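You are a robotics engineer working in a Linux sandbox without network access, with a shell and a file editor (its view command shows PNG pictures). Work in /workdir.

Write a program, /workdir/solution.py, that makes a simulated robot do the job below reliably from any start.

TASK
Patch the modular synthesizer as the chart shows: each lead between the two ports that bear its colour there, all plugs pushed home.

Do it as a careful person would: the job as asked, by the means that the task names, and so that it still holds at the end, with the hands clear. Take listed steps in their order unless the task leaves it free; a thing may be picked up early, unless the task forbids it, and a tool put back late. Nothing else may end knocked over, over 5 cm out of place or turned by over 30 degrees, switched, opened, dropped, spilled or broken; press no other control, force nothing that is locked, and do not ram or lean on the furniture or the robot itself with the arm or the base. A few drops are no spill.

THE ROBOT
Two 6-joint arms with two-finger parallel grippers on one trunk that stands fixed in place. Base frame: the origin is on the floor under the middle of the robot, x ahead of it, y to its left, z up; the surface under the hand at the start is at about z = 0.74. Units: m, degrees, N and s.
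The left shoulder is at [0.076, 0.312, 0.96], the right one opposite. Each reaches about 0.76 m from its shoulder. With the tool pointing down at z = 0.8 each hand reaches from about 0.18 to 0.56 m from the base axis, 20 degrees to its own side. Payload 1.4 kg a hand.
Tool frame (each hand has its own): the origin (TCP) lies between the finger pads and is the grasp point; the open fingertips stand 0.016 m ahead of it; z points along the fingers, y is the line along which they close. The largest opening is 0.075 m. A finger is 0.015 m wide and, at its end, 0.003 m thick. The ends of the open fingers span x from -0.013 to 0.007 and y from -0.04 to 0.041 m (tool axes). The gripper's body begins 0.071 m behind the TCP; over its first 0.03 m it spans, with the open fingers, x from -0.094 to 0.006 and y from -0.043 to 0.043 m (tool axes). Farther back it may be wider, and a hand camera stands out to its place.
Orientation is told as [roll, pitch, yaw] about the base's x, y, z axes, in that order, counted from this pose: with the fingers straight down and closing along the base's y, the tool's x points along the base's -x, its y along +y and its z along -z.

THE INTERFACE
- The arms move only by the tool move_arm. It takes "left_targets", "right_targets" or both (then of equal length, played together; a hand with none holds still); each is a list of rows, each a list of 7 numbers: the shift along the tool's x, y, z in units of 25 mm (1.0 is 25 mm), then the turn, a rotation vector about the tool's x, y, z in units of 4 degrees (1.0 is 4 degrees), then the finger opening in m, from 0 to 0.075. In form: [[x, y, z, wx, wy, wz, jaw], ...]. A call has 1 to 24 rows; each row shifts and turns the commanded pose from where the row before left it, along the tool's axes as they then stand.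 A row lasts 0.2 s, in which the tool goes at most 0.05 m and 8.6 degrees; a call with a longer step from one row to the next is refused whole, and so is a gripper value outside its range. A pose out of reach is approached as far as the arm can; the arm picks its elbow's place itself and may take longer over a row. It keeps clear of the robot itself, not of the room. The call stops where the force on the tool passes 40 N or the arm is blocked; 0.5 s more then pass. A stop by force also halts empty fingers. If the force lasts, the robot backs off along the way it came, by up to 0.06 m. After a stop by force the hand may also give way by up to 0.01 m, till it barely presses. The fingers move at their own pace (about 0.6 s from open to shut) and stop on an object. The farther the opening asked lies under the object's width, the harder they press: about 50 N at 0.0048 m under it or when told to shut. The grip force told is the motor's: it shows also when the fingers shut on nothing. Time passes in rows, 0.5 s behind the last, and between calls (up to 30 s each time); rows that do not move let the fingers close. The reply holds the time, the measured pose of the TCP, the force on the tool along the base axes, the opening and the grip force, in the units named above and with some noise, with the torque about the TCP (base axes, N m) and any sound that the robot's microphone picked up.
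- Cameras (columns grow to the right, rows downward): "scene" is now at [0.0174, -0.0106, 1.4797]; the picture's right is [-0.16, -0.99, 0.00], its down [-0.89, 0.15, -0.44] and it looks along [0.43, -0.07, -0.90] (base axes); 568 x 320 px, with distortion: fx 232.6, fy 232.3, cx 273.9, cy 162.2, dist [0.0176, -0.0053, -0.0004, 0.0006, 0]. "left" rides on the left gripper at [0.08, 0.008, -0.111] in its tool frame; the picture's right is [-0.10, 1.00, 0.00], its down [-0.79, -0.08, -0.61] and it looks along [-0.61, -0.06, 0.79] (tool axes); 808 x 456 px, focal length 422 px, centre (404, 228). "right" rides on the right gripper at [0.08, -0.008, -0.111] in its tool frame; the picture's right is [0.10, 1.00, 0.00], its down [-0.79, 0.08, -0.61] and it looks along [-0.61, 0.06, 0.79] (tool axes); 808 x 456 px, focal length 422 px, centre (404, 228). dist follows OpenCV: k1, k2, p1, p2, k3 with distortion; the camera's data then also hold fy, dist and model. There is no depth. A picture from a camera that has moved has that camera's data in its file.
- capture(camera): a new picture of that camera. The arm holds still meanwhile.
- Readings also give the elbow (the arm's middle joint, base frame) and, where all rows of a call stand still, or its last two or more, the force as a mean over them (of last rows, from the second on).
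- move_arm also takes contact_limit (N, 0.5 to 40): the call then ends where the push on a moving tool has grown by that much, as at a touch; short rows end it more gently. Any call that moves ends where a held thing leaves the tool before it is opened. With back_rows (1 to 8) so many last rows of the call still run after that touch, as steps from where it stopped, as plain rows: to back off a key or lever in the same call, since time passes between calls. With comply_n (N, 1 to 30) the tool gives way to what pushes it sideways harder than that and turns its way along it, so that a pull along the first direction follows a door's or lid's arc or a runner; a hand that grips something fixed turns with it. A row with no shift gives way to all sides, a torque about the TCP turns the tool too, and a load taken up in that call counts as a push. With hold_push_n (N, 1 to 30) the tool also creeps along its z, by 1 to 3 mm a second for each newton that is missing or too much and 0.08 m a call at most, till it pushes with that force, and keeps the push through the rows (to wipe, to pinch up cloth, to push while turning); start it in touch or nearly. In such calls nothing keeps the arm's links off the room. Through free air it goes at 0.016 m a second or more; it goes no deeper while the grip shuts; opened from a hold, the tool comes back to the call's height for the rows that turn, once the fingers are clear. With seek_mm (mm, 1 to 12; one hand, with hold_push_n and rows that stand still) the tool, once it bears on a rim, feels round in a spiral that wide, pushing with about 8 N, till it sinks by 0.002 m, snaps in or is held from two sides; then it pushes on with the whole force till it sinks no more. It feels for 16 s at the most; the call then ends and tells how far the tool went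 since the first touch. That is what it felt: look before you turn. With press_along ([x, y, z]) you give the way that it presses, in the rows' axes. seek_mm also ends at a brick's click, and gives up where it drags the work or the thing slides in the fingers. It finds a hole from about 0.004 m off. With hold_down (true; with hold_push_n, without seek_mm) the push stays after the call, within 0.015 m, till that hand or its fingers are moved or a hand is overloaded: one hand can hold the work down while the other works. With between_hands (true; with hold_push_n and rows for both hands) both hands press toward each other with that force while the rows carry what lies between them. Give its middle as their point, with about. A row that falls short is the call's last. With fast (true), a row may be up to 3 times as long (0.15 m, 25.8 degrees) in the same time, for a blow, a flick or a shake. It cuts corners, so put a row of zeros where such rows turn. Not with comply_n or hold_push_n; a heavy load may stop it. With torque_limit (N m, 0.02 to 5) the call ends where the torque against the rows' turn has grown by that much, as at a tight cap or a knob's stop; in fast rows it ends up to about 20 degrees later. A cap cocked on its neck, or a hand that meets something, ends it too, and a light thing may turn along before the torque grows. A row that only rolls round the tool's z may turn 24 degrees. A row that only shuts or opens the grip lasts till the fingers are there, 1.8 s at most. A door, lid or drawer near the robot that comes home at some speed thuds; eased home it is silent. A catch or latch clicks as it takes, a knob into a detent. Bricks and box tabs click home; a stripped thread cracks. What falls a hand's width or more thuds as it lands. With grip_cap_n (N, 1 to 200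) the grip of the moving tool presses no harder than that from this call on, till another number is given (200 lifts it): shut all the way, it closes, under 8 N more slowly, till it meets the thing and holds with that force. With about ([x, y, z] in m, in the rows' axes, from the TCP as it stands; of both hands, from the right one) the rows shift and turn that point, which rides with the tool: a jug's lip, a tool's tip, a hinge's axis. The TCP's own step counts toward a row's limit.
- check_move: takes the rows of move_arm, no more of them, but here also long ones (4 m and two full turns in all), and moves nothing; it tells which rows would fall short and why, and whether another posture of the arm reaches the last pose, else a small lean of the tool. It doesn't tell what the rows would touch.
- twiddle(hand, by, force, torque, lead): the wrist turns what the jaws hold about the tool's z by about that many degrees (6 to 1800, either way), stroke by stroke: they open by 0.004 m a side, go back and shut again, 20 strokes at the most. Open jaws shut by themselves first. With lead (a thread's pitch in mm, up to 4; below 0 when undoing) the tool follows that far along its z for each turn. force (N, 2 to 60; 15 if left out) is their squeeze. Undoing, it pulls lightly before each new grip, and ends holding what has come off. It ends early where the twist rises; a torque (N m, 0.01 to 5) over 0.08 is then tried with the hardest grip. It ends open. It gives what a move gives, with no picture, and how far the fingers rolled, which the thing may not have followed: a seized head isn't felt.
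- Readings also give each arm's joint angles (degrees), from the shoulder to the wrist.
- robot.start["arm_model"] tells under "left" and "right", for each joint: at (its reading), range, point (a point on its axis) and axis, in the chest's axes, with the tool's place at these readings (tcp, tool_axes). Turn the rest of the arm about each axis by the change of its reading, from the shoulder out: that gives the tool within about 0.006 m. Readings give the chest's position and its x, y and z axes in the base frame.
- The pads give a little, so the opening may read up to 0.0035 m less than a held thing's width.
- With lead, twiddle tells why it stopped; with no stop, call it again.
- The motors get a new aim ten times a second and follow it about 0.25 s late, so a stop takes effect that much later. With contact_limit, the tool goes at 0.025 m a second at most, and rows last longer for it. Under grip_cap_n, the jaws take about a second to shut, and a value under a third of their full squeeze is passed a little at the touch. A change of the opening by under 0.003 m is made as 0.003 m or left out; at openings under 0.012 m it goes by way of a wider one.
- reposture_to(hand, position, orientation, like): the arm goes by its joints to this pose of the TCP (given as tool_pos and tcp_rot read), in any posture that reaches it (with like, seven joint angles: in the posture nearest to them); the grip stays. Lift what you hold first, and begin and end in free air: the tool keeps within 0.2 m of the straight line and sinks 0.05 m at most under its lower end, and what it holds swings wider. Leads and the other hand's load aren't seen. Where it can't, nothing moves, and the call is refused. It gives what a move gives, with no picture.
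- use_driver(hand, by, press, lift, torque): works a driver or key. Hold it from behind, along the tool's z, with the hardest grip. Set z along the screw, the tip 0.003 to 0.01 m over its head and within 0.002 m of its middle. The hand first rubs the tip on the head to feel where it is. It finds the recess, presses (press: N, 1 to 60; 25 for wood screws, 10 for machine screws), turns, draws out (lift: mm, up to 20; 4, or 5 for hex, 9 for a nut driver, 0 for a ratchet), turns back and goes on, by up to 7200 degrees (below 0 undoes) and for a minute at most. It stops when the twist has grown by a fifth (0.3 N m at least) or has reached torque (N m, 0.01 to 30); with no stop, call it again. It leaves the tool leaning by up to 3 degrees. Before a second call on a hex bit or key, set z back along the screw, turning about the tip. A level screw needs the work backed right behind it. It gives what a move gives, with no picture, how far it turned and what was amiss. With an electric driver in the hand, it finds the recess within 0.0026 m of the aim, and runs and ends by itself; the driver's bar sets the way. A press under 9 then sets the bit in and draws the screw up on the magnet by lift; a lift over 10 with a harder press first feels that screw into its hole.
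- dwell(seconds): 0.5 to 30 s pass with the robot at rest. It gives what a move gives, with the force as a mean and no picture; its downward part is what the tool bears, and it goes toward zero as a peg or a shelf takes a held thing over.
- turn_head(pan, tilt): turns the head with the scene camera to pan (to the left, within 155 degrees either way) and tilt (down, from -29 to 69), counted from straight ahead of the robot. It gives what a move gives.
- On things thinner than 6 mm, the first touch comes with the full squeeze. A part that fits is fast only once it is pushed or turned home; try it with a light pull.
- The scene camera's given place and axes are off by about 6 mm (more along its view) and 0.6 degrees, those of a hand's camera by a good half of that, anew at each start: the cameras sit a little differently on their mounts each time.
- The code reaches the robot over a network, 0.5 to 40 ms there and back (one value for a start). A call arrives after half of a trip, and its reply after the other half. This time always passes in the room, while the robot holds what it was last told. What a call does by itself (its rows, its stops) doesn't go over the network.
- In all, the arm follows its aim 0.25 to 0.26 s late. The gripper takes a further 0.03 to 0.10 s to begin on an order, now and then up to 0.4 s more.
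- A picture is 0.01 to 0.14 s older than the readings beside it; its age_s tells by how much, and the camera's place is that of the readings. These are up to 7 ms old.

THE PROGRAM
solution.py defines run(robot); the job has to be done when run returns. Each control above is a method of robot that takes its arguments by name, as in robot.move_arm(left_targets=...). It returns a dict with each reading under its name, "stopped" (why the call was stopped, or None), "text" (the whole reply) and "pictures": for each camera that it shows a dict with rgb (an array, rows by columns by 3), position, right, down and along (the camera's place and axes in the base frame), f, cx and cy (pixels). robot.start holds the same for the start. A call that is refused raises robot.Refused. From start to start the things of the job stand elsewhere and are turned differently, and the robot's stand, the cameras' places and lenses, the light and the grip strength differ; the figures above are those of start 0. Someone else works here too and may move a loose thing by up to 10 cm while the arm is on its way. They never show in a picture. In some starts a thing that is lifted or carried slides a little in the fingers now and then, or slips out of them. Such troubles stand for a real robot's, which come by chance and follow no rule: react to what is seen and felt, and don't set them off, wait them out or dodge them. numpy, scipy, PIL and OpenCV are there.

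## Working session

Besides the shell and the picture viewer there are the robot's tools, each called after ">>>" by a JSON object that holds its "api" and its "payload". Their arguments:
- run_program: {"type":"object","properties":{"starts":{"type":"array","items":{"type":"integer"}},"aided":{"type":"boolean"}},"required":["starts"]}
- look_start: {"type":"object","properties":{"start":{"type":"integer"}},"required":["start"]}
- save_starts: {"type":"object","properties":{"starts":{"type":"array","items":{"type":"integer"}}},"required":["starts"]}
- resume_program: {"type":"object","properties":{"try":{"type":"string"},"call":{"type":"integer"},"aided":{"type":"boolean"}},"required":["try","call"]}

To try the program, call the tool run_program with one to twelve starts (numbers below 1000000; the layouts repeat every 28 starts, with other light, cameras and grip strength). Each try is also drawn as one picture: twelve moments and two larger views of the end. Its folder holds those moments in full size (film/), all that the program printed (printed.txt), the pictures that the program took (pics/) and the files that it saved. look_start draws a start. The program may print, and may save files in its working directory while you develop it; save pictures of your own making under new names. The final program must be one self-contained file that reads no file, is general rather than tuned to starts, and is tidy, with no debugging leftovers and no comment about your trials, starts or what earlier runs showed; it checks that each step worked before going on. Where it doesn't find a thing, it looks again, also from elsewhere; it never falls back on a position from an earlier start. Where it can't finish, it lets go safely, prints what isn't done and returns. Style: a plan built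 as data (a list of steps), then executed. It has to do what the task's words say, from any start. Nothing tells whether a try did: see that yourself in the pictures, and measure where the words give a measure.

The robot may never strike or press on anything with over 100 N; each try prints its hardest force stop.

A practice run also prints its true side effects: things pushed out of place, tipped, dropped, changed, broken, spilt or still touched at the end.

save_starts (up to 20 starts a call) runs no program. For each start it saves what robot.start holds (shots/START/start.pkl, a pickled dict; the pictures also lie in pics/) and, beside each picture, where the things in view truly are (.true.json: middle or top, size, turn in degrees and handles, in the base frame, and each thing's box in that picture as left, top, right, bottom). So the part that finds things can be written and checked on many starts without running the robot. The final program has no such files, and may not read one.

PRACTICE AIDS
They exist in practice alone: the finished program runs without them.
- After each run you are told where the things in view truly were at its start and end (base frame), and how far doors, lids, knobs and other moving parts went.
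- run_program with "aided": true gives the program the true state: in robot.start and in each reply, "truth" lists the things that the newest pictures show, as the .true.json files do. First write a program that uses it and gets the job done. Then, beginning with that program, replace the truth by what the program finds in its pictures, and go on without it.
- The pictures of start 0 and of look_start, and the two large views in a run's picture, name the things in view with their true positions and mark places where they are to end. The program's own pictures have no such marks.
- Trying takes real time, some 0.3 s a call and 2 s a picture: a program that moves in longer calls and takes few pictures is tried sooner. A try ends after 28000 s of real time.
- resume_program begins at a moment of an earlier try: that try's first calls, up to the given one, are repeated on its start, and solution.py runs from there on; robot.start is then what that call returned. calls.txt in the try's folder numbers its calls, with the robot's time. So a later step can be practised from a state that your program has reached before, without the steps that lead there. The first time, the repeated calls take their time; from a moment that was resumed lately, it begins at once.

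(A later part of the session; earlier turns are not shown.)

```bash
cd /workdir && cat src/d_plug.py
```

```text
# ---------------------------------------------------------------- plugs in pictures
# A plug is a pair (nose, way): the middle of the barrel's front face and the unit vector toward the pin's tip.
# A pair of arrays of them is a batch of guesses.

PIN, BARREL, RADIUS, PIN_RADIUS = 0.0138, 0.0252, 0.0053, 0.00175

# Hues are (log red/green, log green/blue) beside neutral grey, in full light and in shade.
LEAD_HUES = {'red': ((0.75, 0.02), (1.40, 0.30)), 'orange': ((0.47, 0.62), (0.70, 1.40)),
             'yellow': ((0.13, 0.88), (0.28, 1.50)), 'green': ((-0.45, 0.44), (-0.65, 0.85)),
             'blue': ((-0.29, -0.35), (-0.60, -0.50)), 'purple': ((0.27, -0.46), (0.50, -0.50)),
             'white': ((-0.01, 0.01), (0.09, 0.16))}
OTHER_HUES = {'wood': ((0.21, 0.38), (0.31, 0.56)), 'cheek': ((0.33, 0.20), (0.42, 0.26)),
              'oscillator': ((0.10, 0.47), (0.13, 0.62)), 'filter': ((-0.11, -0.05), (-0.14, -0.04)),
              'envelope': ((-0.07, 0.17), (-0.09, 0.26)), 'amplifier': ((0.16, 0.10), (0.24, 0.16)),
              'cloth': ((-0.50, 0.05), (-0.80, 0.10))}


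def middle(plug):
    return plug[0] - plug[1] * BARREL / 2


def tip_of(plug):
    return plug[0] + plug[1] * PIN


def carried(T, plug):
    return apply(T, plug[0]), plug[1] @ T[:3, :3].T


def hues(rgb):
    logs = np.log(np.asarray(rgb, np.float32) + 4)
    return logs[..., :2] - logs[..., 1:]


def likeness(view, colour):
    """How much each pixel looks like a lead of this colour, from 0 to 1."""
    if colour not in view.maps:
        rgb = cv2.GaussianBlur(view.rgb.astype(np.float32), (0, 0), 0.7)
        hue = hues(rgb) - view.cast

        def distance(ends):
            lit, span = np.float32(ends[0]), np.float32(np.subtract(*ends[::-1]))
            a, b = hue[..., 0] - lit[0], hue[..., 1] - lit[1]
            share = np.clip((a * span[0] + b * span[1]) / (span @ span), 0, 1)
            return cv2.magnitude(a - share * span[0], b - share * span[1])

        others = {**LEAD_HUES, **OTHER_HUES}
        near = distance(others.pop(colour))
        rival = np.min([distance(ends) for ends in others.values()], 0)
        like = np.clip(0.5 + 1.5 * (rival - near) / (rival + near + 0.06), 0, 1)
        view.maps[colour] = like * np.clip((rgb.max(2) - 20) / 20, 0, 1)
    return view.maps[colour]


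def edge_field(view):
    """For each pixel, how clear an edge is there, as a vector at twice the angle of its normal."""
    if 'edges' not in view.maps:
        rgb = cv2.GaussianBlur(view.rgb.astype(np.float32), (0, 0), 0.7)
        gx, gy = (cv2.Scharr(rgb, -1, *order) / 32 for order in ((1, 0), (0, 1)))
        xx, yy, xy = (gx * gx).mean(2), (gy * gy).mean(2), (gx * gy).mean(2)
        size = np.sqrt(xx + yy) + 1e-3
        usual = 1.2 * cv2.GaussianBlur(size, (0, 0), 3) + 0.025 * (cv2.GaussianBlur(view.gray, (0, 0), 4) + 30) + size / 2
        view.maps['edges'] = np.dstack([xx - yy, 2 * xy]) / (size * usual)[..., None]
    return view.maps['edges']


def colour_cast(view, panel):
    """The camera's colour cast, from the tints of the panel's modules."""
    offs = []
    for k, name in ((2, 'filter'), (3, 'envelope'), (4, 'amplifier')):
        spots = [(x, (4 - 2 * k) * PORT_PITCH + y, 0)
                 for x in (0.011, 0.014, 0.05, 0.054) for y in (-0.025, -0.004, 0.004, 0.025)]
        offs.append(np.median(hues(sample(view.rgb, view.project(apply(panel, spots)))), 0) - OTHER_HUES[name][0])
    return np.median(offs, 0).astype(np.float32)


def outline_table():
    """Points round a plug's outline: places, tangents, weights, and whether they border its coloured body. The axes
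    are: along the plug, across the line of sight, to the rim's foremost point, to its nearest, and forward as seen."""
    along, across, foremost, nearest, forward = np.eye(5)
    rows = []

    def arc(centre, radius, toward, angles, weight, on_body):
        for a in np.radians(np.r_[angles, np.negative(angles)]):
            rows.append((centre * along + radius * (np.sin(a) * across + np.cos(a) * toward),
                         np.cos(a) * across - np.sin(a) * toward, weight, on_body))

    for side in (1, -1):
        rows += [(-s * along + side * RADIUS * across, -side * along, 0.7, 1) for s in np.arange(0.002, BARREL, 0.0032)]
        rows += [(-(BARREL + s) * along + side * (0.0042 - 0.12 * s) * across, -side * along - 0.12 * across, 0.7, 1)
                 for s in (0.003, 0.006, 0.009)]
        rows += [(s * along + side * PIN_RADIUS * across, -side * along, 0.9, 0) for s in (0.0055, 0.0075, 0.0095, 0.0115)]
    arc(0, RADIUS, foremost, (27, 38, 50), 1.3, 1)
    arc(-BARREL, RADIUS, foremost, (122,), 1.5, 1)
    arc(-BARREL, RADIUS, nearest, (12, 35), 1.0, 0)
    arc(PIN - PIN_RADIUS, PIN_RADIUS, forward, (15, 50), 1.2, 0)
    return (np.float32(column) for column in zip(*rows))


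PLACES, TANGENTS, WEIGHTS, ON_BODY = outline_table()


def outlines(view, guesses):
    """The outlines of guessed plugs in a hand's picture: pixels, outward normals, and pixels per metre."""
    nose, way = (np.float32(part) for part in carried(inverse(view.pose), guesses))
    sight = unit(nose)
    facing = (way * sight).sum(1, keepdims=True)
    nearest = unit(facing * way - sight)
    axes = np.stack([way, unit(np.cross(way, sight)), np.where(facing < 0, -nearest, nearest), nearest,
                     unit(way - facing * sight)], 1)
    points, tangents = nose[:, None] + PLACES @ axes, TANGENTS @ axes
    depths = np.maximum(points[..., 2:], 0.02)
    xy = points[..., :2] / depths
    normals = unit((tangents[..., :2] - xy * tangents[..., 2:])[..., ::-1] * np.float32([-1, 1]))
    return xy * np.float32(view.f) + np.float32(view.c), normals, np.float32(view.f[0]) / depths


def agreement(view, colour, guesses):
    """How the picture bears out guessed plugs: the sums of (edges, their weights, colour, its weights)."""
    uv, normals, scale = outlines(view, guesses)
    free = sample(view.free, uv) * WEIGHTS
    field, like = sample(edge_field(view), uv), likeness(view, colour)
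    nx, ny = normals[..., 0], normals[..., 1]
    edges = field[..., 0] * (nx * nx - ny * ny) + field[..., 1] * 2 * nx * ny
    tint = sample(like, uv - normals * (scale * 0.0008 + 2.5)) - 0.6 * sample(like, uv + normals * (scale * 0.0008 + 1))
    return np.array([(edges * free).sum(1), free.sum(1), (tint * free) @ ON_BODY, free @ ON_BODY])


def plug_scores(views, colour, guesses):
    """How well guessed plugs agree with the pictures, up to about 1."""
    edges, edge_weights, tint, tint_weights = sum(agreement(view, colour, guesses) for view in views)
    return 0.65 * edges / (edge_weights + 4) + 0.45 * tint / (tint_weights + 4)


def plug_score(view, colour, plug):
    return plug_scores([view], colour, (plug[0][None], plug[1][None]))[0]


def scatter(plug, shifts, tilts, count, seed=0):
    """Guesses round a plug, the first being the plug itself. The rows of shifts and tilts are standard deviations."""
    draws = np.random.default_rng(seed).normal(size=(2, count, 3))
    draws[:, 0] = 0
    ways = unit(plug[1] + draws[1] @ tilts)
    return middle(plug) + draws[0] @ shifts + ways * BARREL / 2, ways


def pick(guesses, k):
    return guesses[0][k], guesses[1][k]


def climb(merit, plug, shifts, tilts, rounds=7, count=150):
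    """Improves a plug by ever closer guesses round it: (merit, plug)."""
    for k in range(rounds):
        guesses = scatter(plug, shifts * 0.72 ** k, tilts * 0.72 ** k, count, k)
        merits = merit(guesses)
        plug = pick(guesses, merits.argmax())
    return merits.max(), plug


def front_runners(merits, guesses, count, apart):
    """The best guesses whose ends lie apart from each other."""
    ends, merits = np.c_[tip_of(guesses), guesses[0] - guesses[1] * BARREL], merits.copy()
    for _ in range(count):
        k = merits.argmax()
        yield pick(guesses, k)
        merits[np.linalg.norm(ends - ends[k], axis=1) < apart] = -np.inf


def best_of(results):
    return max(results, key=lambda result: result[0])


def sight_axes(view, plug):
    """Unit vectors across the plug as the camera sees it, along it, and away from the camera."""
    away = unit(middle(plug) - view.pose[:3, 3])
    across = unit(np.cross(plug[1], away))
    return np.array([across, np.cross(away, across), away])


def spot_plugs(view, colour, level):
    """Likely plugs of a colour, taken to lie at about the height level(point): a list of (score, plug), best first."""
    if colour == 'white':
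        pale = view.rgb.min(2)
        view.maps[colour] = likeness(view, colour) * np.float32(np.clip(4 * pale.astype(float) / (cv2.medianBlur(pale, 121) + 5.0) - 4.3, 0, 1))
    thickness = cv2.distanceTransform(np.uint8(likeness(view, colour) > 0.5), cv2.DIST_L2, 5)
    headings, shifts = np.mgrid[0:2 * np.pi:np.pi / 36, 0.004:0.0221:0.0015].reshape(2, -1)
    ways = np.c_[np.cos(headings), np.sin(headings), 0 * headings]
    found = []
    for _ in range(40):
        _, depth, _, uv = cv2.minMaxLoc(thickness)
        if depth < 2.5:
            break
        cv2.circle(thickness, uv, int(max(depth * 1.5, 3)), 0, -1)
        point = view.on_level(uv, level(view.on_level(uv, PANEL_Z)))
        distance = apply(inverse(view.pose), point)[2]
        if distance < 0.05 or not 0.5 < depth * distance / (view.f[0] * RADIUS) < 1.7:
            continue

        def merit(guesses):
            off_level = ((middle(guesses)[:, 2] - point[2]) / 0.004) ** 2 + (guesses[1][:, 2] / 0.1) ** 2
            return plug_scores([view], colour, guesses) - 0.01 * off_level

        guesses = point + shifts[:, None] * ways, ways
        merits = merit(guesses)
        if merits.max() > 0.28:
            plug = pick(guesses, merits.argmax())
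            found.append(climb(merit, plug, sight_axes(view, plug) * [[0.0006], [0.0012], [0.002]], np.diag([0.05, 0.05, 0.02])))
    distinct = []
    for score, plug in sorted(found, key=lambda item: -item[0]):
        if all(np.linalg.norm(middle(plug) - middle(other)) > 0.016 for _, other in distinct):
            distinct.append((score, plug))
    return distinct


def find_hanging(view, colour, expected, spread, lean):
    """The best hanging plug within about a spread (m) and a lean of an expected one: (score, plug). Its size tells
    how far off it is."""
    centre, across = middle(expected), sight_axes(view, (expected[0], -UP))[0]
    way = unit(across * (across @ expected[1]) + UP * expected[1][2])

    def merit(guesses):
        doubts = np.c_[(middle(guesses) - centre) / spread, (guesses[1] - way) / lean]
        return plug_scores([view], colour, guesses) - 0.02 * np.linalg.norm(doubts, axis=1)

    start = centre + way * BARREL / 2, way
    axes = sight_axes(view, start)
    guesses = scatter(start, axes * spread * [[1.2], [0.7], [0.7]], axes * [[lean], [0], [0]], int(1e6 * spread))
    results = []
    for plug in front_runners(merit(guesses), guesses, 8, 0.005):
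        axes = sight_axes(view, plug)
        results.append(climb(merit, plug, axes * [[0.001], [0.0015], [0.008]], axes * [[0.05], [0], [0.1]], 9))
    return best_of(results)


def find_standing(view, colour, spot):
    """The best plug that stands in the port at a spot: (score, how far it is from home)."""
    heights = np.arange(-0.001, 0.0105, 0.0005)
    scores = plug_scores([view], colour, (spot + np.outer(heights, UP), np.tile(-UP, (len(heights), 1))))
    scores -= 12 * np.abs(heights)
    return scores.max(), heights[scores.argmax()]


def cord_across(view, colours, spot):
    """The way in which to brush a cord of these colours off the port at a spot; None if none lies there."""
    offsets = Sheet(-0.009, 0.009, -0.009, 0.009, 0.0005).points.reshape(-1, 3)
    offsets = offsets[np.linalg.norm(offsets, axis=1) < 0.009]
    uv = view.project(spot + offsets + UP * 0.002)
    covered = [offsets[sample(likeness(view, colour) * view.free, uv) > 0.7, :2] for colour in colours]
    cord = max(covered, key=len, default=[])
    if len(cord) > 30: LOG('   cord', len(cord))
    if len(cord) < 80:
        return None
    across = np.linalg.eigh(np.cov(cord.T))[1][:, 0]
    return np.r_[across * np.copysign(1, across @ cord.mean(0)), 0]


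def mask_fingers(view, hands, point):
    """Notes where the hands (tool pose, opening) hide from the camera what lies as far off as the point."""
    grid = np.stack(np.meshgrid(*(np.arange(0, n, 2) for n in view.size)), -1) + 0.5
    near = np.linalg.norm(grid - view.project(point), axis=2) < 130
    eye = view.pose[:3, 3]
    points = eye + view.rays(grid[near]) * apply(inverse(view.pose), point)[2]
    hidden = np.zeros(near.shape, bool)
    for tool, opening in hands:
        start, local = apply(inverse(tool), eye), apply(inverse(tool), points)
        x, y, z = np.float32(local[:, None] + np.linspace(0, 0.9, 40)[:, None] ** 2 * (start - local)[:, None]).T
        back, out = 0.017 - z, np.abs(y) - opening / 2
        finger = (back > 0) & (back < 0.09) & (x < 0.008) & (x > -0.008 - 0.55 * back) & (out > -0.001)
        body = (back > 0.08) & (back < 0.2) & (x < 0.012) & (x > -0.095) & (out < 0.045)
        hidden[near] |= (finger & (out < 0.005 + 0.33 * back) | body).any(0)
    view.free = view.frame_mask() * cv2.resize(np.float32(~hidden), tuple(view.size))


# ---------------------------------------------------------------- plugs in the fingers
# A hold is a plug in the tool frame. Its slant is the angle from the fingers' direction toward the hand's camera.

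PAD = np.array([-0.004, 0.0, 0.012])        # the middle of the pads' contact with a plug that was picked off a surface
DEEP_PAD = np.array([-0.004, 0.0, 0.011])  # the same for a plug that was taken in the air


def hold_at(slant, ahead=0.015, pad=PAD):
    way = np.array([np.sin(np.radians(slant)), 0, np.cos(np.radians(slant))])
    return pad + way * ahead, way


def slant_of(hold):
    return np.degrees(np.arctan2(hold[1][0], hold[1][2]))


def grip_of(hold):
    """How far the nose stands ahead of the pads' middle, and how far the plug's axis passes outside of it."""
    offset = hold[0] - PAD
    return offset @ hold[1], offset @ (-hold[1][2], 0, hold[1][0])


def firmly_held(hold, slants, leeway=0.0):
    ahead, outside = grip_of(hold)
    return (slants[0] <= slant_of(hold) <= slants[1]
            and abs(ahead - 0.0165) < 0.0065 + leeway and abs(outside + 0.001) < 0.0075 + leeway)


def swivelled(hold, slant):
    """The hold after the plug has turned between the pads to this slant."""
    ahead = grip_of(hold)[0]
    return hold_at(slant, ahead, hold[0] - hold[1] * ahead)


def fit_hold(views, colour, tool, hold, spread):
    """The hold that the views show, within spreads (m along the plug, m across it, degrees) of an expected one: (score, hold)."""
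    axes = np.array([hold[1], (0, 1, 0), np.cross(hold[1], (0, 1, 0))])
    slides, swings = np.array([spread[0], 0.0007, spread[1]]), np.array([1, 0.015, np.radians(spread[2])])

    def merit(holds):
        doubts = np.c_[(middle(holds) - middle(hold) * (1, 0, 1)) @ axes.T / slides,
                       (holds[1] - hold[1] * (1, 0, 1)) @ axes.T / swings]
        return plug_scores(views, colour, carried(tool, holds)) - 0.03 * np.linalg.norm(doubts, axis=1)

    guesses = scatter(hold, axes * (slides * (1.3, 0.4, 1.3))[:, None], axes * (swings * (0, 0, 1.3))[:, None], 6000)
    return best_of(climb(merit, start, np.diag([0.0007, 0.0004, 0.0007]), np.diag([0.04, 0.01, 0.04]))
                   for start in front_runners(merit(guesses), guesses, 5, 0.003))


def track_hold(own, other, colour, tool, hold, spread):
    """The hold as the views of the hand itself and of the other hand show it, or None if the plug is not seen. A
    change beyond the spread counts only where both views bear it out."""
    def fit(views, widths):
        found = fit_hold(views, colour, tool, hold, widths)[1]
        scores = [plug_score(view, colour, carried(tool, found)) for view in (own, other)]
        LOG('     fit', len(views), widths, np.round(scores, 2))
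        return found, scores

    near, scores = fit([own, other], spread)
    if min(scores) < 0.48:
        far, far_scores = fit([own, other], (0.007, 0.004, 22))
        if min(far_scores) > max(0.38, min(scores) + 0.05):
            return far
    if scores[1] < 0.3:
        near, scores = fit([own], spread)
    return near if max(scores) > 0.42 or min(scores) > 0.33 else None


def gripping(plug, hold, heading):
    """The tool pose that has the plug in this hold, with the fingers pointing as nearly along heading as can be."""
    def axes(way, toward):
        side = unit(np.cross(way, toward))
        return np.c_[way, side, np.cross(way, side)]

    R = axes(plug[1], heading) @ axes(hold[1], (-hold[1][2], 0, hold[1][0])).T
    return frame(R, plug[0] - R @ hold[0])


def picking(plug, hold):
    """The tool pose that picks up a lying plug in this hold."""
    return gripping((plug[0], unit(plug[1] * (1, 1, 0))), hold, -UP * np.sign(hold[1][0]))
```

```bash
cd /workdir && cat src/f_rig.py; cat dev.py; cat t49.py; cat sum.sh; cat brief.sh; cat x2.py
```

```text
# ---------------------------------------------------------------- moving and looking

OPEN = 0.075
SWING_ROWS = 5      # one swing of a hanging lead; a move that starts and ends over as many rows leaves it calm
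# Balls (x, y, z, radius) that cover a hand behind its fingertips, in its tool frame.
HAND_BALLS = np.array([(-0.008, 0, -0.018, 0.020), (-0.022, 0, -0.048, 0.034), (-0.044, 0, -0.088, 0.056),
                       (-0.044, 0, -0.135, 0.045), (-0.055, 0, -0.185, 0.050), (0.086, 0, -0.120, 0.032),
                       (0.030, 0, -0.135, 0.022)])
BALL_RADII = np.r_[HAND_BALLS[:, 3], [0.048] * 9]
ARM_GUARD = 0.012       # the robot keeps its arms this much farther apart than the balls tell
BASE_PLATE = np.array([(-0.3, -0.5, 0.78), (0.155, 0.5, 0.86)])
HEAD_POST = np.array([(-0.1, -0.04, 0.78), (0.06, 0.04, 1.5)])
CASE = np.array([(-0.030, -0.165, -0.048), (0.109, 0.165, 0.0)])
PATCH_FIELD = np.array([(-0.006, -0.143, 0.0), (0.082, 0.143, 0.036)])


class Trouble(Exception):
    """A step did not work."""


def heard(reply, sound):
    return any(line.startswith('heard') and sound in line for line in reply['text'].splitlines())


def lifted(pose, height):
    return frame(p=UP * height) @ pose


def compass(degrees):
    return np.array([np.cos(np.radians(degrees)), np.sin(np.radians(degrees)), 0])


def box_distance(box, points):
    beyond = np.maximum(box[0] - points, points - box[1])
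    return np.linalg.norm(np.maximum(beyond, 0), axis=-1) + np.minimum(beyond.max(-1), 0)


def balls(tool, pivots, axes):
    """The centres of the balls that cover a hand and its arm."""
    motor = pivots[4] + 0.012 * axes[4] * np.sign(axes[4] @ (pivots[4] - pivots[5]))
    return np.vstack([apply(tool, HAND_BALLS[:, :3]), motor, np.linspace(pivots[3], pivots[2], 5),
                      np.linspace(pivots[2], pivots[1], 4)[1:]])


class Hand:
    """One arm, moved and read in true poses."""

    def __init__(self, rig, name):
        self.rig, self.name = rig, name
        self.side = 1 if name == 'left' else -1
        self.link = Linkage(rig.robot.start, name)
        self.commanded = self.told
        self.jaw = min(self.width, OPEN)
        self.held = None            # the plug in the fingers, in the tool frame
        self.cast = np.array([0.03, 0.08], np.float32)
        self.calibrated = False

    @property
    def other(self):
        return self.rig.hands[self.name == 'left']

    @property
    def told(self):
        return tool_pose(self.rig.reply, self.name)

    @property
    def q(self):
        rounded = np.radians(self.rig.reply[self.name + '_joint angles'])[self.link.used]
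        q = self.link.solve(self.told, rounded)
        return rounded if q is None else q

    @property
    def pose(self):
        return self.link.true_pose(self.q)

    @property
    def width(self):
        return self.rig.reply[self.name + '_gripper_width']

    def angles(self, pose, spare=1.0):
        """The joint angles for a pose, or None if they come within spare degrees of a limit."""
        q = self.link.angles_for(pose, self.q)
        return q if self.link.slack(q) >= spare else None

    def in_reach(self, pose, about=np.zeros(3)):
        """The pose, tipped forward about a point of the tool frame as far as the arm needs to get there."""
        for tilt in np.radians(np.arange(0, 33, 4)):
            tipped = pose @ frame(turn((0, -tilt, 0)), about) @ frame(p=-about)
            if self.angles(tipped, 6.0) is not None:
                return tipped
        return pose

    def rows(self, poses):
        """The rows of move_arm that lead the commanded pose through these poses, as they are read."""
        steps = [inverse(a) @ b for a, b in zip([self.commanded] + poses, poses)]
        return [[float(v) for v in (*step[:3, 3] / 0.025, *np.degrees(rotvec(step[:3, :3])) / 4, self.jaw)]
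                for step in steps]

    def send(self, rows, **options):
        return self.rig.call('move_arm', **{self.name + '_targets': rows}, **options)

    def resync(self):
        self.commanded = self.told

    def go(self, *poses, **options):
        return self.rig.move({self: poses}, **options)

    def shift(self, by, step=0.01, **options):
        """Shifts the commanded pose in a straight line. Tells whether it got there without a stop."""
        n = int(np.linalg.norm(by) / step) + 1
        return self.rig.play({self: [frame(p=np.asarray(by) * (k + 1) / n) @ self.commanded for k in range(n)]}, **options)

    def settle(self, pose, tries=3):
        """Goes to a pose near by and works the rest of the error out against the joints' friction."""
        if np.any(np.greater(gap(pose, self.pose), (0.015, 2.0))):
            self.go(pose, step=0.015)
        for _ in range(tries):
            now, commanded = self.pose, self.commanded
            LOG('   settle', np.round((pose - now)[:3, 3] * 1000, 1), round(gap(pose, now)[1], 1))
            if np.all(np.less(gap(pose, now), (0.001, 0.7))):
                break
            axes = pose[:3, :3] @ now[:3, :3].T @ commanded[:3, :3]
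            self.rig.play({self: [frame(axes, (commanded + pose - now)[:3, 3])]})

    def grip(self, jaw, **options):
        self.jaw = jaw
        self.send([[0, 0, 0, 0, 0, 0, jaw]], **options)

    def look(self):
        view = self.rig.picture(self.name)
        view.pose, view.cast = self.pose @ self.link.camera_in_tool(), self.cast
        return view

    def aimed_at(self, point, distance, bearing, dip):
        """The tool pose whose camera sees the point, from a bearing and down by dip (degrees), clear of the fingers."""
        axes, aim = tool_axes(0, dip - 64, bearing), self.link.camera[:3, 3] + distance * np.array([-0.44, 0, 0.90])
        return self.in_reach(frame(axes, point - axes @ aim), aim)


class Rig:
    """The robot, with what it has learnt about itself and about the room."""

    def __init__(self, robot):
        self.robot, self.reply = robot, robot.start
        self.hands = [Hand(self, name) for name in HANDS]
        self.calibration = Calibration({hand.name: hand.link for hand in self.hands})
        self.panel = Panel()
        self.chart = chart_pose(0.50, 0.0, 0.0)
        self.moved = True
        self.pops = 0       # heard and not accounted for; a plug pops as it leaves its port

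    def call(self, control, **arguments):
        try:
            self.reply = getattr(self.robot, control)(**arguments)
        except self.robot.Refused as refusal:
            raise Trouble(f'a call was refused: {refusal}')
        self.pops += heard(self.reply, 'pop')
        self.moved = control != 'dwell'
        return self.reply

    def picture(self, camera):
        """A picture taken at rest."""
        if self.moved:
            self.call('dwell', seconds=0.5)
        return View(self.robot.capture(camera=camera)['pictures'][camera])

    def clearance(self, angles, alone=False):
        """The least room (m) round the arms that have these joint angles; an arm left out stays where it is."""
        true, told = {}, {}
        for hand in self.hands:
            link, q = hand.link, angles[hand] if hand in angles else hand.q
            true[hand], told[hand] = balls(*link.chain(q + link.offsets, link.seat())), balls(*link.chain(q))
        rooms = [(np.linalg.norm(a[:, None] - b[None], axis=2) - BALL_RADII[:, None] - BALL_RADII).min() - ARM_GUARD
                 for a, b in (true.values(), told.values()) if not alone]
        for hand in angles:
            centres = true[hand]
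            distances = [centres[:, 2] - TABLE_Z, box_distance(CARD, apply(inverse(self.chart), centres)) - 0.01]
            distances += [box_distance(box, c) for box in (BASE_PLATE, HEAD_POST) for c in (centres, told[hand])]
            if self.calibration.rough:
                local = apply(inverse(self.calibration.panel()), centres)
                distances += [box_distance(CASE, local), box_distance(PATCH_FIELD, local) + (np.arange(len(local)) < 2)]
            margins = np.min(distances, 0) - BALL_RADII
            rooms.append(margins[:-2].min())
        return min(rooms)

    def choose(self, options, room=0.008, spare=6.0, alone=False, index=False):
        """The first of the options {hand: pose} that is in reach and clear, else the clearest."""
        best = (-0.008, None)
        for k, option in enumerate(options):
            angles = {hand: hand.angles(pose, spare) for hand, pose in option.items()}
            if all(q is not None for q in angles.values()):
                clearance = self.clearance(angles, alone)
                if clearance > best[0]:
                    best = (clearance, k if index else option)
                if clearance >= room:
                    break
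        if best[1] is None:
            raise Trouble('no pose in reach is clear')
        return best[1]

    def play(self, paths, **options):
        """Leads the commanded poses along paths {hand: poses}. Tells whether they got through without a stop."""
        for first in range(0, max(map(len, paths.values())), 24):
            parts = {hand: poses[first:first + 24] for hand, poses in paths.items()}
            reply = self.call('move_arm', **{hand.name + '_targets': hand.rows(part) for hand, part in parts.items()},
                              **options)
            for hand, part in parts.items():
                hand.commanded = hand.told if reply['stopped'] else part[-1]
            if reply['stopped']:
                self.check_holds()
                return False
        self.check_holds()
        return True

    def squeeze(self, hands, newtons):
        self.call('move_arm', **{hand.name + '_targets': [[0.0] * 7] for hand in hands}, grip_cap_n=newtons)

    def check_holds(self):
        lost = [hand for hand in self.hands if hand.held is not None and hand.width < 0.006]
        for hand in lost:
            hand.held = None
        if lost:
            raise Trouble('a plug has slipped out')

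    def joint_paths(self, goals):
        """Closely spaced joint angles {hand: angles} from the commanded poses through goals {hand: poses}."""
        paths = {}
        for hand, poses in goals.items():
            start = hand.link.solve(hand.commanded, hand.q)
            stops = [hand.q if start is None else start]
            stops += [hand.angles(pose) for pose in (*map(hand.in_reach, poses[:-1]), poses[-1])]
            if any(q is None for q in stops):
                return None
            paths[hand] = np.vstack([stops[:1]] + [np.linspace(a, b, 13)[1:] for a, b in zip(stops, stops[1:])])
        return paths

    def move(self, goals, step=0.035, spin=7.5, ease=False, **options):
        """Moves the hands through goals {hand: poses}, by their joints. Only a call with options may stop early."""
        paths = self.joint_paths(goals)
        if paths is None:
            raise Trouble('a pose is out of reach')
        tools = [[hand.link.chain(q)[0] for q in path] for hand, path in paths.items()]
        costs = np.max([[np.max(np.divide(gap(a, b), (step, spin))) for a, b in zip(t, t[1:])] for t in tools], 0)
        along = np.r_[0, np.cumsum(costs + 1e-9)]
        paces = np.ones(int(along[-1]) + 1)
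        if ease:
            paces = np.convolve(paces, np.ones(SWING_ROWS))
        marks = np.minimum(np.cumsum(paces) / paces.sum(), 1) * along[-1]
        done = self.play({hand: [hand.link.chain(q)[0] for q in interp1d(along, path, axis=0)(marks)]
                          for hand, path in paths.items()}, **options)
        if options:
            return done
        misses = np.array([gap(hand.commanded, hand.told) for hand in goals])
        LOG('   arrived', np.round(misses * [1000, 1], 1).tolist())
        for hand, (distance, angle) in zip(goals, misses):
            if distance > 0.007 or angle > 2.5:
                hand.resync()
        if not done or (misses > (0.025, 10)).any():
            raise Trouble('a move was stopped or fell short')
        return True

    def travel(self, goals, **pace):
        """Moves the hands to goals {hand: pose} by the lowest way that is clear."""
        best, starts = (-np.inf, None), {hand: hand.pose for hand in goals}
        rest = {hand: hand.q for hand in self.hands if hand not in goals}
        for up, down in ((0, 0), (0.06, 0), (0, 0.06), (0.06, 0.06), (0.12, 0.06), (0.06, 0.12), (0.12, 0.12), (0.2, 0.2)):
            route = {hand: [lifted(starts[hand], up)] * bool(up) + [lifted(goal, down)] * bool(down) + [goal]
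                     for hand, goal in goals.items()}
            paths = self.joint_paths(route)
            if paths is None:
                continue
            rooms = [self.clearance({**rest, **dict(zip(paths, qs))}) for qs in list(zip(*paths.values()))[::2]]
            room = min(rooms) - min(rooms[0], rooms[-1], 0.02)
            best = max(best, (room, route), key=lambda item: item[0])
            if room > -0.002:
                break
        LOG('   travel', round(best[0], 3), best[1] and [len(r) for r in best[1].values()])
        if best[0] < -0.03:
            raise Trouble('there is no clear way')
        self.move(best[1], **pace)

    def sight_panel(self, hand, view, guess=None):
        """Finds the panel in a hand's picture and learns from it. Gives the panel's pose as that hand has to take
        it, and sets the picture's pose by the panel; or gives None."""
        expected = inverse(view.pose) @ (self.calibration.panel() if guess is None else guess)
        found = self.panel.locate(view, expected, hand.calibrated and guess is None)
        if found is None:
            LOG('   panel', hand.name, 'not found')
            return None
        in_camera, places = found
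        if not self.panel.learnt:
            self.panel.learn(view, in_camera)
        seen = hand.pose @ hand.link.camera_in_tool() @ in_camera
        shift = apply(seen - self.calibration.panel(), places)
        if hand.calibrated and np.linalg.norm(shift[:, :2], axis=1).mean() > 0.005 + abs(shift[:, 2].mean()):
            LOG('   PANEL MOVED', np.round(seen[:3, 3], 4))
            self.calibration.place_panel(seen)
        self.calibration.add(hand.name, hand.q, in_camera, places)
        self.calibration.fit()
        view.pose = self.calibration.panel() @ inverse(in_camera)
        LOG('   panel', hand.name, len(places), np.round(gap(view.pose @ inverse(hand.link.camera_in_tool()), hand.pose) * np.array([1000, 1]), 1))
        return hand.pose @ hand.link.camera_in_tool() @ in_camera

    def sight_with_both(self, views):
        """sight_panel for pictures {hand: view}, of which one at least has to show the panel."""
        panels = {hand: self.sight_panel(hand, view) for hand, view in views.items()}
        if all(panel is None for panel in panels.values()):
            panels = {hand: self.sight_panel(hand, view, find_panel_roughly(view)[1]) for hand, view in views.items()}
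        if all(panel is None for panel in panels.values()):
            raise Trouble('the panel is not to be seen')
        return {hand: self.calibration.panel() if panel is None else panel for hand, panel in panels.items()}
import pickle, time, os
_log = None
def LOG(*a):
    global _log
    if _log is None: _log = open('log.txt', 'w')
    print(*a, file=_log, flush=True)
class Counted:
    def __init__(self, robot, n=0): self._r = robot; self.n = n; self.start = robot.start; self.Refused = robot.Refused; self.truth = None; self.synth = None
    def __getattr__(self, k):
        f = getattr(self._r, k)
        def g(**kw):
            r = f(**kw); self.n += 1
            if k == 'capture':
                self.truth = (self.truth or [])[-40:] + list(r.get('truth') or [])
                self.synth = ([getattr(self, 'synth')] + [t for t in self.truth if 'synth' in t['name']])[-1]
                LOG(f'#{self.n} capture', kw['camera'], [l for l in r['text'].split('\n') if 'heard' in l] or '')
            elif 'time' in r:
                hs = [h for h in HANDS if h + '_targets' in kw]
                extra = [l[:150] for l in r['text'].split('\n') if not l.startswith(('left_', 'right_', 'left joints', 'right joints', 'chest', 'head', 'time', 'stopped', 'stops so far'))]
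                LOG(f'#{self.n} {k} t={r["time"]}', {a: b for a, b in kw.items() if 'targets' not in a and a != 'press_along'} or '',
                    *[f"{h[0].upper()} {len(kw[h + '_targets'])} {r[h + '_tool_pos']} F{r[h + '_ft_force']} w{r[h + '_gripper_width']}/{r[h + '_gripper_force']}" for h in hs], (r['stopped'] or '')[:110], extra or '')
            return r
        return g
def KEEP(rig, view, tag, *plugs):
    """saves a view with its pose and plugs for later study"""
    name = f'v{rig.robot.n:04d}_{tag}'
    while os.path.exists(name + '.pkl'): name += '+'
    ok, png = cv2.imencode('.jpg', view.rgb[..., ::-1], [1, 97])
    pickle.dump(dict(jpg=png, pose=view.pose, f=view.f, c=view.c, dist=view.dist, cast=view.cast, plugs=plugs,
                     truth=[(t['name'], np.array(t['centre']) - gauge(rig), t.get('tilt')) for t in (rig.robot.truth or [])[-30:] if 'plug' in t['name']],
                     tools=[(h.pose, h.width) for h in rig.hands], cams=[h.link.camera_in_tool() for h in rig.hands],
                     panel=rig.calibration.panel() if rig.calibration.rough else None), open(name + '.pkl', 'wb'))
def CHECKPOINT(job, name):
    if os.path.exists(f'ck_{job.rig.robot.n}_{name}.pkl'): return
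    rig = job.rig; robot = rig.robot; rig.robot = None; sheet = rig.panel.sheet; rig.panel.sheet = None; reply = rig.reply
    rig.reply = {k: v for k, v in reply.items() if k != 'pictures'}
    import io
    class P(pickle.Pickler):
        def reducer_override(self, o):
            if isinstance(o, type) and globals().get(o.__name__) is o: return str, ('CLS' + o.__name__,)
            return NotImplemented
    def flat(o): return {k: v for k, v in o.__dict__.items()}
    st = dict(n=robot.n, start={k: v for k, v in robot.start.items()}, reply=rig.reply, chart=rig.chart,
              hands=[({k: v for k, v in flat(h).items() if k not in ('rig', 'link')}, flat(h.link)) for h in rig.hands],
              cal={k: v for k, v in flat(rig.calibration).items() if k != 'linkages'}, panel={k: v for k, v in flat(rig.panel).items() if k != 'sheet'},
              job={k: ({c: h.name for c, h in v.items()} if k == 'nearest' else v) for k, v in flat(job).items() if k not in ('rig', 'hands', 'troubles')})
    st['start'] = dict(st['start'], pictures={k: dict(p, rgb=p['rgb'][:8, :8]) for k, p in st['start']['pictures'].items()})
    pickle.dump(st, open(f'ck_{robot.n}_{name}.pkl', 'wb')); LOG('CHECKPOINT', name, robot.n)
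    rig.robot, rig.panel.sheet, rig.reply = robot, sheet, reply
def restore(robot, path):
    st = pickle.load(open(path, 'rb'))
    r = Counted(robot, st['n']); r.start = st['start']; job = Job(r); rig = job.rig; rig.reply = st['reply']; rig.chart = st['chart']
    for h, (d, l) in zip(rig.hands, st['hands']): h.__dict__.update(d); h.link.__dict__.update(l)
    rig.calibration.__dict__.update(st['cal']); rig.panel.__dict__.update(st['panel']); job.__dict__.update(st['job'])
    for h in rig.hands: h.calibrated = True
    job.nearest = {c: rig.hands[HANDS.index(n)] for c, n in job.nearest.items()}
    return job
def draw_plug(view, plug, im=None, col=(255, 0, 255), S=1):
    im = view.rgb.copy() if im is None else im
    for uv in outlines(view, (plug[0][None], plug[1][None]))[0][0]:
        if np.all(np.abs(uv) < 5000): cv2.circle(im, tuple(np.round((uv + .5) * S - .5).astype(int).tolist()), 1, col, -1)
    return im
def gauge(rig):
    t = getattr(rig.robot, 'synth', None)
    return np.zeros(3) if t is None else (np.array(t['centre']) - apply(rig.calibration.panel(), (0.0395, 0, 0))) * (1, 1, 0)
def true_plug(rig, colour, c, within):
    ts = [t for t in rig.robot.truth or [] if t['name'].startswith(colour + ' plug') and np.linalg.norm(np.array(t['centre']) - gauge(rig) - c) < within]
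    return (np.array(ts[-1]['centre']) - gauge(rig), ts[-1].get('tilt')) if ts else None
def TRUTH(rig, colour, hand):
    plug = carried(hand.pose, hand.held)
    return f"tilt {np.degrees(np.arccos(-plug[1][2])):.1f} " + TRUE(rig, colour, plug)
def TRUE(rig, colour, plug):
    t = true_plug(rig, colour, middle(plug), 0.04)
    return '' if not t else f"true d {np.round((t[0] - middle(plug)) * 1000, 1)} tilt {t[1]}"
def DEV_FIX(rig, colour, plug, around):
    t = true_plug(rig, colour, around, 0.12)
    if t and np.linalg.norm(t[0] - middle(plug)) > 0.008:
        LOG('   DEV_FIX used'); return t[0] - UP * 0.011, -UP
    return plug
def DEV_TROUBLE(job):
    job.troubles = getattr(job, 'troubles', 0) + 1
    CHECKPOINT(job, 'trouble')
    if job.troubles >= MAX_TROUBLES: raise SystemExit
MAX_TROUBLES = 12
import glob,re,sys,numpy as np
np.set_printoptions(precision=1,suppress=True,linewidth=200)
rows=[]
for d in sorted(sum((glob.glob(f'runs/{p}*') for p in sys.argv[1:]),[])):
    sh=[]; last={}
    for l in open(d+'/log.txt'):
        m=re.match(r'   short \[(.*?)\] \[(.*?)\]',l)
        if m: sh.append((list(map(float,m[1].split())),list(map(float,m[2].split()))))
        m=re.match(r'   hold (\w+) \S+ \[.*?\] (\S+) \[(.*?)\]',l)
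        if m:
            i=m[1]=='right'; v=(float(m[2]),*map(float,m[3].split()))
            if sh and len(sh[0][0])==2: rows.append((i,sh[0][1][i],sh[0][0][i],sh[-1][0][i],len(sh),v[0]-sh[0][1][i],v[1],v[2],last[i][0],last[i][2]))
            if sh and i: 
                if len(sh[0][0])==1: print(d,'single',sh,last)
                sh=[]
            last[i]=v
rows=np.array(rows)
for i in (0,1):
    r=rows[rows[:,0]==i]; print(i,len(r),'aim first last n slant-aim ahead outside slant0 outside0'); print(np.percentile(r[:,1:],[0,10,25,50,75,90,100],axis=0).T)
A=np.c_[np.ones(len(rows)),rows[:,3],rows[:,1]-16,rows[:,8]-60,rows[:,9]]; x=np.linalg.lstsq(A,rows[:,5],rcond=None)[0]; print(np.round(x,2).tolist(),np.std(A@x-rows[:,5]))
#!/bin/bash
for d in runs/$1*; do n=$(grep -c "^CHECKPOINT seated" $d/log.txt); c=$(awk '/^=======/{col=$2} /^   cord/{printf "cord:%s:%s ", col, $2} /^TROUBLE/{printf "[%s: %s] ", col, substr($0,9,40)} /PANEL MOVED/{printf "MOVED "} /out of reach, appr/{printf "reach "} /heard: pop/{printf "pop "}' $d/log.txt); f=$(grep "^faults" $d/log.txt | sed 's/np.float..//g' | cut -c1-90 | tr '\n' ' '); echo "$(basename $d) seats=$n taken=$(grep -c '^CHECKPOINT taken' $d/log.txt) wall=$(grep -c '^CHECKPOINT wall' $d/log.txt) nose=$(grep -c 'nose.*False' $d/log.txt) $c $f $(cat $d/printed.txt | head -3)"; done
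#!/bin/bash
grep -v "arrived\|settle\|travel\|^   panel\|     fit" $1/log.txt | cut -c1-${2:-130} | grep -v "^#"

def run(robot):
    job = restore(robot, '/workdir/runs/048_start500013/ck_160_turned.pkl'); rig = job.rig; L, R = job.hands
    job.hand_back(L)
    LOG(attempt(job.take_free_end, 'orange', R))
    LOG(attempt(job.ready_both, 'orange'))
    execute(job, Step('put the lead down', job.put_down, (), 3, True))
    execute(job, Step('patch', job.patch, ('orange',), 7, True))
    execute(job, Step('take the hands clear', job.finish, (), 3, True))
```

```bash
cd /workdir && sed -n 344,372p src/g_job.py; python3 t49.py 053 048 044; cat src/a_geom.py | head -80
```

```text
            self.rig.move({hand: [self.passing(upper)[hand], self.facing(0.19)[hand]] for hand in self.hands})
        self.rig.move({hand: [lifted(hand.pose, max(0.0, pose[2, 3] - hand.pose[2, 3])), pose]
                       for hand, pose in self.facing().items()})
        for attempt in range(4):
            _, panels, unseen = self.measure(colour, self.hands, (0.003, 0.003, 9), 'before' if attempt == 0 else 'after')
            aims = {}
            for hand, port in zip(self.hands, self.leads[colour]):
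                least, best, greatest = self.slants(hand, port)
                if hand in unseen or not firmly_held(hand.held, (least, TURNABLE[1])):
                    self.hand_back(hand)
                    return False
                if slant_of(hand.held) > greatest:
                    aims[hand] = best
            if not aims:
                return True
            self.swivel(aims, panels)
        raise Trouble('a plug does not turn in the fingers')

    # ------------------------------------------------------------ plugging in

    def over(self, hand, hold, port, heading):
        """The tool pose that has a held plug upright over a port."""
        return gripping((apply(self.panel, PORTS[port]) + UP * 0.024, -UP), hold, compass(-heading * hand.side))

    def has_room(self, hand, over, room=0.006, spare=4.0):
        """Whether a hand can push a plug home from this pose, and rock it."""
        angles = [hand.angles(pose, spare) for pose in (over, lifted(over, -0.03), over @ ROCKED)]
        return all(q is not None and self.rig.clearance({hand: q}, alone=True) >= room for q in angles)

runs/053_start500039 single [([0.5], [9.0])] {False: (14.2, 15.6, 3.3), True: (22.5, 13.8, 1.0)}
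runs/053_start500039 single [([3.6], [11.0]), ([2.9], [11.0]), ([1.1], [11.0]), ([-0.2], [11.0])] {False: (18.3, 14.1, 1.7), True: (16.1, 15.6, 2.9)}
runs/053_start500039 single [([1.4], [11.0]), ([1.5], [11.0]), ([0.8], [11.0])] {False: (17.9, 14.0, 1.8), True: (16.1, 15.7, 3.0)}
runs/053_start500039 single [([1.4], [11.0]), ([1.4], [11.0]), ([1.3], [11.0]), ([0.7], [11.0])] {False: (18.1, 14.1, 1.7), True: (15.6, 15.6, 2.7)}
runs/053_start500039 single [([1.1], [11.0]), ([1.1], [11.0]), ([0.5], [11.0])] {False: (16.6, 14.1, 1.9), True: (15.8, 15.7, 2.7)}
runs/053_start500039 single [([3.1], [11.0]), ([1.5], [11.0]), ([0.6], [11.0])] {False: (19.8, 15.7, 1.8), True: (26.6, 11.5, 2.1)}
runs/053_start500039 single [([1.2], [11.0]), ([1.2], [11.0]), ([0.7], [11.0])] {False: (16.8, 15.7, 1.9), True: (28.1, 11.4, 2.6)}
runs/053_start500039 single [([1.8], [13.0]), ([1.6], [13.0]), ([1.1], [13.0]), ([0.3], [13.0])] {False: (16.7, 15.7, 3.2), True: (21.9, 13.7, 0.9)}
runs/053_start500039 single [([2.0], [13.0]), ([1.2], [13.0]), ([-0.1], [13.0])] {False: (18.7, 13.1, 1.0), True: (25.7, 13.1, 2.9)}
runs/053_start500039 single [([3.5], [15.0]), ([1.7], [15.0]), ([0.5], [15.0])] {False: (18.2, 18.7, 4.5), True: (22.5, 15.2, 2.4)}
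runs/053_start500040 single [([-2.1], [16.0])] {False: (57.2, 16.0, -1.0), True: (20.9, 14.7, 2.4)}
runs/053_start500040 single [([11.0], [16.0]), ([9.2], [16.0]), ([4.9], [16.0]), ([-0.1], [16.0])] {False: (26.3, 15.0, 0.9), True: (21.0, 14.8, 2.4)}
runs/053_start500041 single [([2.2], [9.0]), ([1.8], [9.0]), ([1.1], [9.0]), ([0.6], [9.0])] {False: (17.2, 14.8, 2.9), True: (25.8, 15.5, 2.6)}
runs/053_start500041 single [([0.8], [9.0])] {False: (14.3, 15.0, 3.2), True: (25.6, 15.7, 2.7)}
runs/053_start500041 single [([3.3], [13.0]), ([2.0], [13.0]), ([-0.8], [13.0])] {False: (21.2, 15.9, 3.9), True: (25.2, 15.9, 2.2)}
runs/053_start500041 single [([1.0], [11.0]), ([0.8], [11.0])] {False: (17.7, 16.0, 2.5), True: (23.3, 13.3, 1.1)}
runs/053_start500041 single [([-0.1], [11.0])] {False: (12.8, 16.2, 2.7), True: (24.9, 13.4, 1.7)}
runs/053_start500041 single [([3.7], [11.0]), ([1.5], [11.0]), ([-0.6], [11.0])] {False: (14.2, 15.8, 5.5), True: (24.2, 14.3, 2.5)}
runs/053_start500044 single [([11.4], [16.0]), ([10.0], [16.0]), ([6.4], [16.0]), ([3.2], [16.0]), ([-0.9], [16.0])] {False: (27.2, 13.0, 2.8), True: (23.5, 15.2, 3.1)}
runs/053_start500044 single [([3.1], [16.0]), ([2.5], [16.0]), ([1.3], [16.0]), ([0.9], [16.0])] {False: (25.0, 13.0, 2.7), True: (24.3, 15.1, 3.3)}
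runs/053_start500044 single [([2.5], [16.0]), ([2.1], [16.0]), ([1.6], [16.0]), ([1.6], [16.0]), ([-0.1], [16.0])] {False: (22.6, 13.2, 3.2), True: (23.9, 15.3, 3.2)}
runs/053_start500051 single [([8.0], [16.0]), ([5.4], [16.0]), ([1.3], [16.0]), ([-1.0], [16.0])] {False: (17.8, 14.8, -0.2), True: (24.1, 14.5, 1.7)}
0 42 aim first last n slant-aim ahead outside slant0 outside0
[[ 9.  11.  16.  16.  16.  16.  26. ]
 [-2.   3.7  5.9  9.6 11.2 13.  15.6]
 [-8.  -2.2 -1.4 -0.2  0.2  0.7  6.7]
 [ 3.   3.   4.   4.   5.   6.   6. ]
 [-1.4  1.1  2.4  4.7  9.1 12.7 43. ]
 [12.4 13.4 14.  15.1 16.  18.  19.8]
 [-2.   0.2  1.1  2.2  3.2  4.7  6.3]
 [55.7 55.9 56.2 60.5 63.5 64.4 66.9]
 [-4.6 -2.1 -1.2  1.   1.5  2.5  4.4]]
1 42 aim first last n slant-aim ahead outside slant0 outside0
[[11.  16.  16.  16.  16.  16.  16. ]
 [ 1.8  6.4  7.8 10.2 13.  13.9 14.4]
 [-6.2 -2.1 -1.7 -0.8  0.3  0.7  4.6]
 [ 3.   3.   4.   4.   5.   6.   6. ]
 [-2.9  2.4  4.9  6.5  8.8 10.7 12.3]
 [11.3 13.1 13.7 14.4 15.4 15.9 18.5]
 [ 0.1  0.7  1.2  2.1  2.5  3.1  8.4]
 [55.6 56.  56.5 57.2 61.4 64.8 66. ]
 [-5.  -3.5 -2.1  0.3  0.6  0.9  1.4]]
[6.93, 0.07, -0.67, 0.34, -0.33] 6.641245751378602
from collections import namedtuple

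import numpy as np
import cv2
from scipy.interpolate import interp1d
from scipy.optimize import least_squares
from scipy.spatial.transform import Rotation

cv2.setNumThreads(1)

HANDS = ('left', 'right')
UP = np.array([0.0, 0.0, 1.0])


# ---------------------------------------------------------------- geometry

def unit(v):
    return v / np.sqrt(np.einsum('...i,...i', v, v) + 1e-20)[..., None]


def turn(rotvec):
    return cv2.Rodrigues(np.asarray(rotvec, float))[0]


def rotvec(R):
    return Rotation.from_matrix(R).as_rotvec()


def frame(R=None, p=(0, 0, 0)):
    T = np.eye(4)
    T[:3, :3] = np.eye(3) if R is None else R
    T[:3, 3] = p
    return T


def inverse(T):
    return frame(T[:3, :3].T, -T[:3, :3].T @ T[:3, 3])


def apply(T, points):
    return np.asarray(points, float) @ T[:3, :3].T + T[:3, 3]


def nudge(x):
    """The small motion given by a shift and a rotation vector."""
    return frame(turn(x[3:6]), x[:3])


def gap(A, B):
    """Distance (m) and angle (degrees) between two poses."""
    return (np.linalg.norm(A[:3, 3] - B[:3, 3]),
            np.degrees(np.linalg.norm(rotvec(A[:3, :3].T @ B[:3, :3]))))


def tool_axes(roll, pitch, yaw):
    angles = Rotation.from_euler('xyz', [roll, pitch, yaw], degrees=True)
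    return angles.as_matrix() @ np.diag([-1.0, 1.0, -1.0])


def tool_pose(reply, hand):
    return frame(tool_axes(*reply[hand + '_tcp_rot']), reply[hand + '_tool_pos'])


class View:
    """A picture with its camera; pose is the best estimate of where the camera truly was."""

    def __init__(self, picture):
        self.rgb = np.ascontiguousarray(picture['rgb'])
        self.gray = cv2.cvtColor(self.rgb, cv2.COLOR_RGB2GRAY).astype(np.float32)
        axes = np.array([picture['right'], picture['down'], picture['along']]).T
        self.told = frame(Rotation.from_matrix(axes).as_matrix(), picture['position'])
        self.pose = self.told.copy()
        self.f = np.array([picture['f'], picture.get('fy', picture['f'])], float)
        self.c = np.array([picture['cx'], picture['cy']], float) - 0.5
        self.dist = np.array(picture['dist'], float) if 'dist' in picture else None
        self.size = np.array(self.gray.shape[::-1])
        self.cast, self.maps = np.array([0.03, 0.08], np.float32), {}
        self.free = self.frame_mask()       # 0 where something hides what is looked for

    def frame_mask(self):
```

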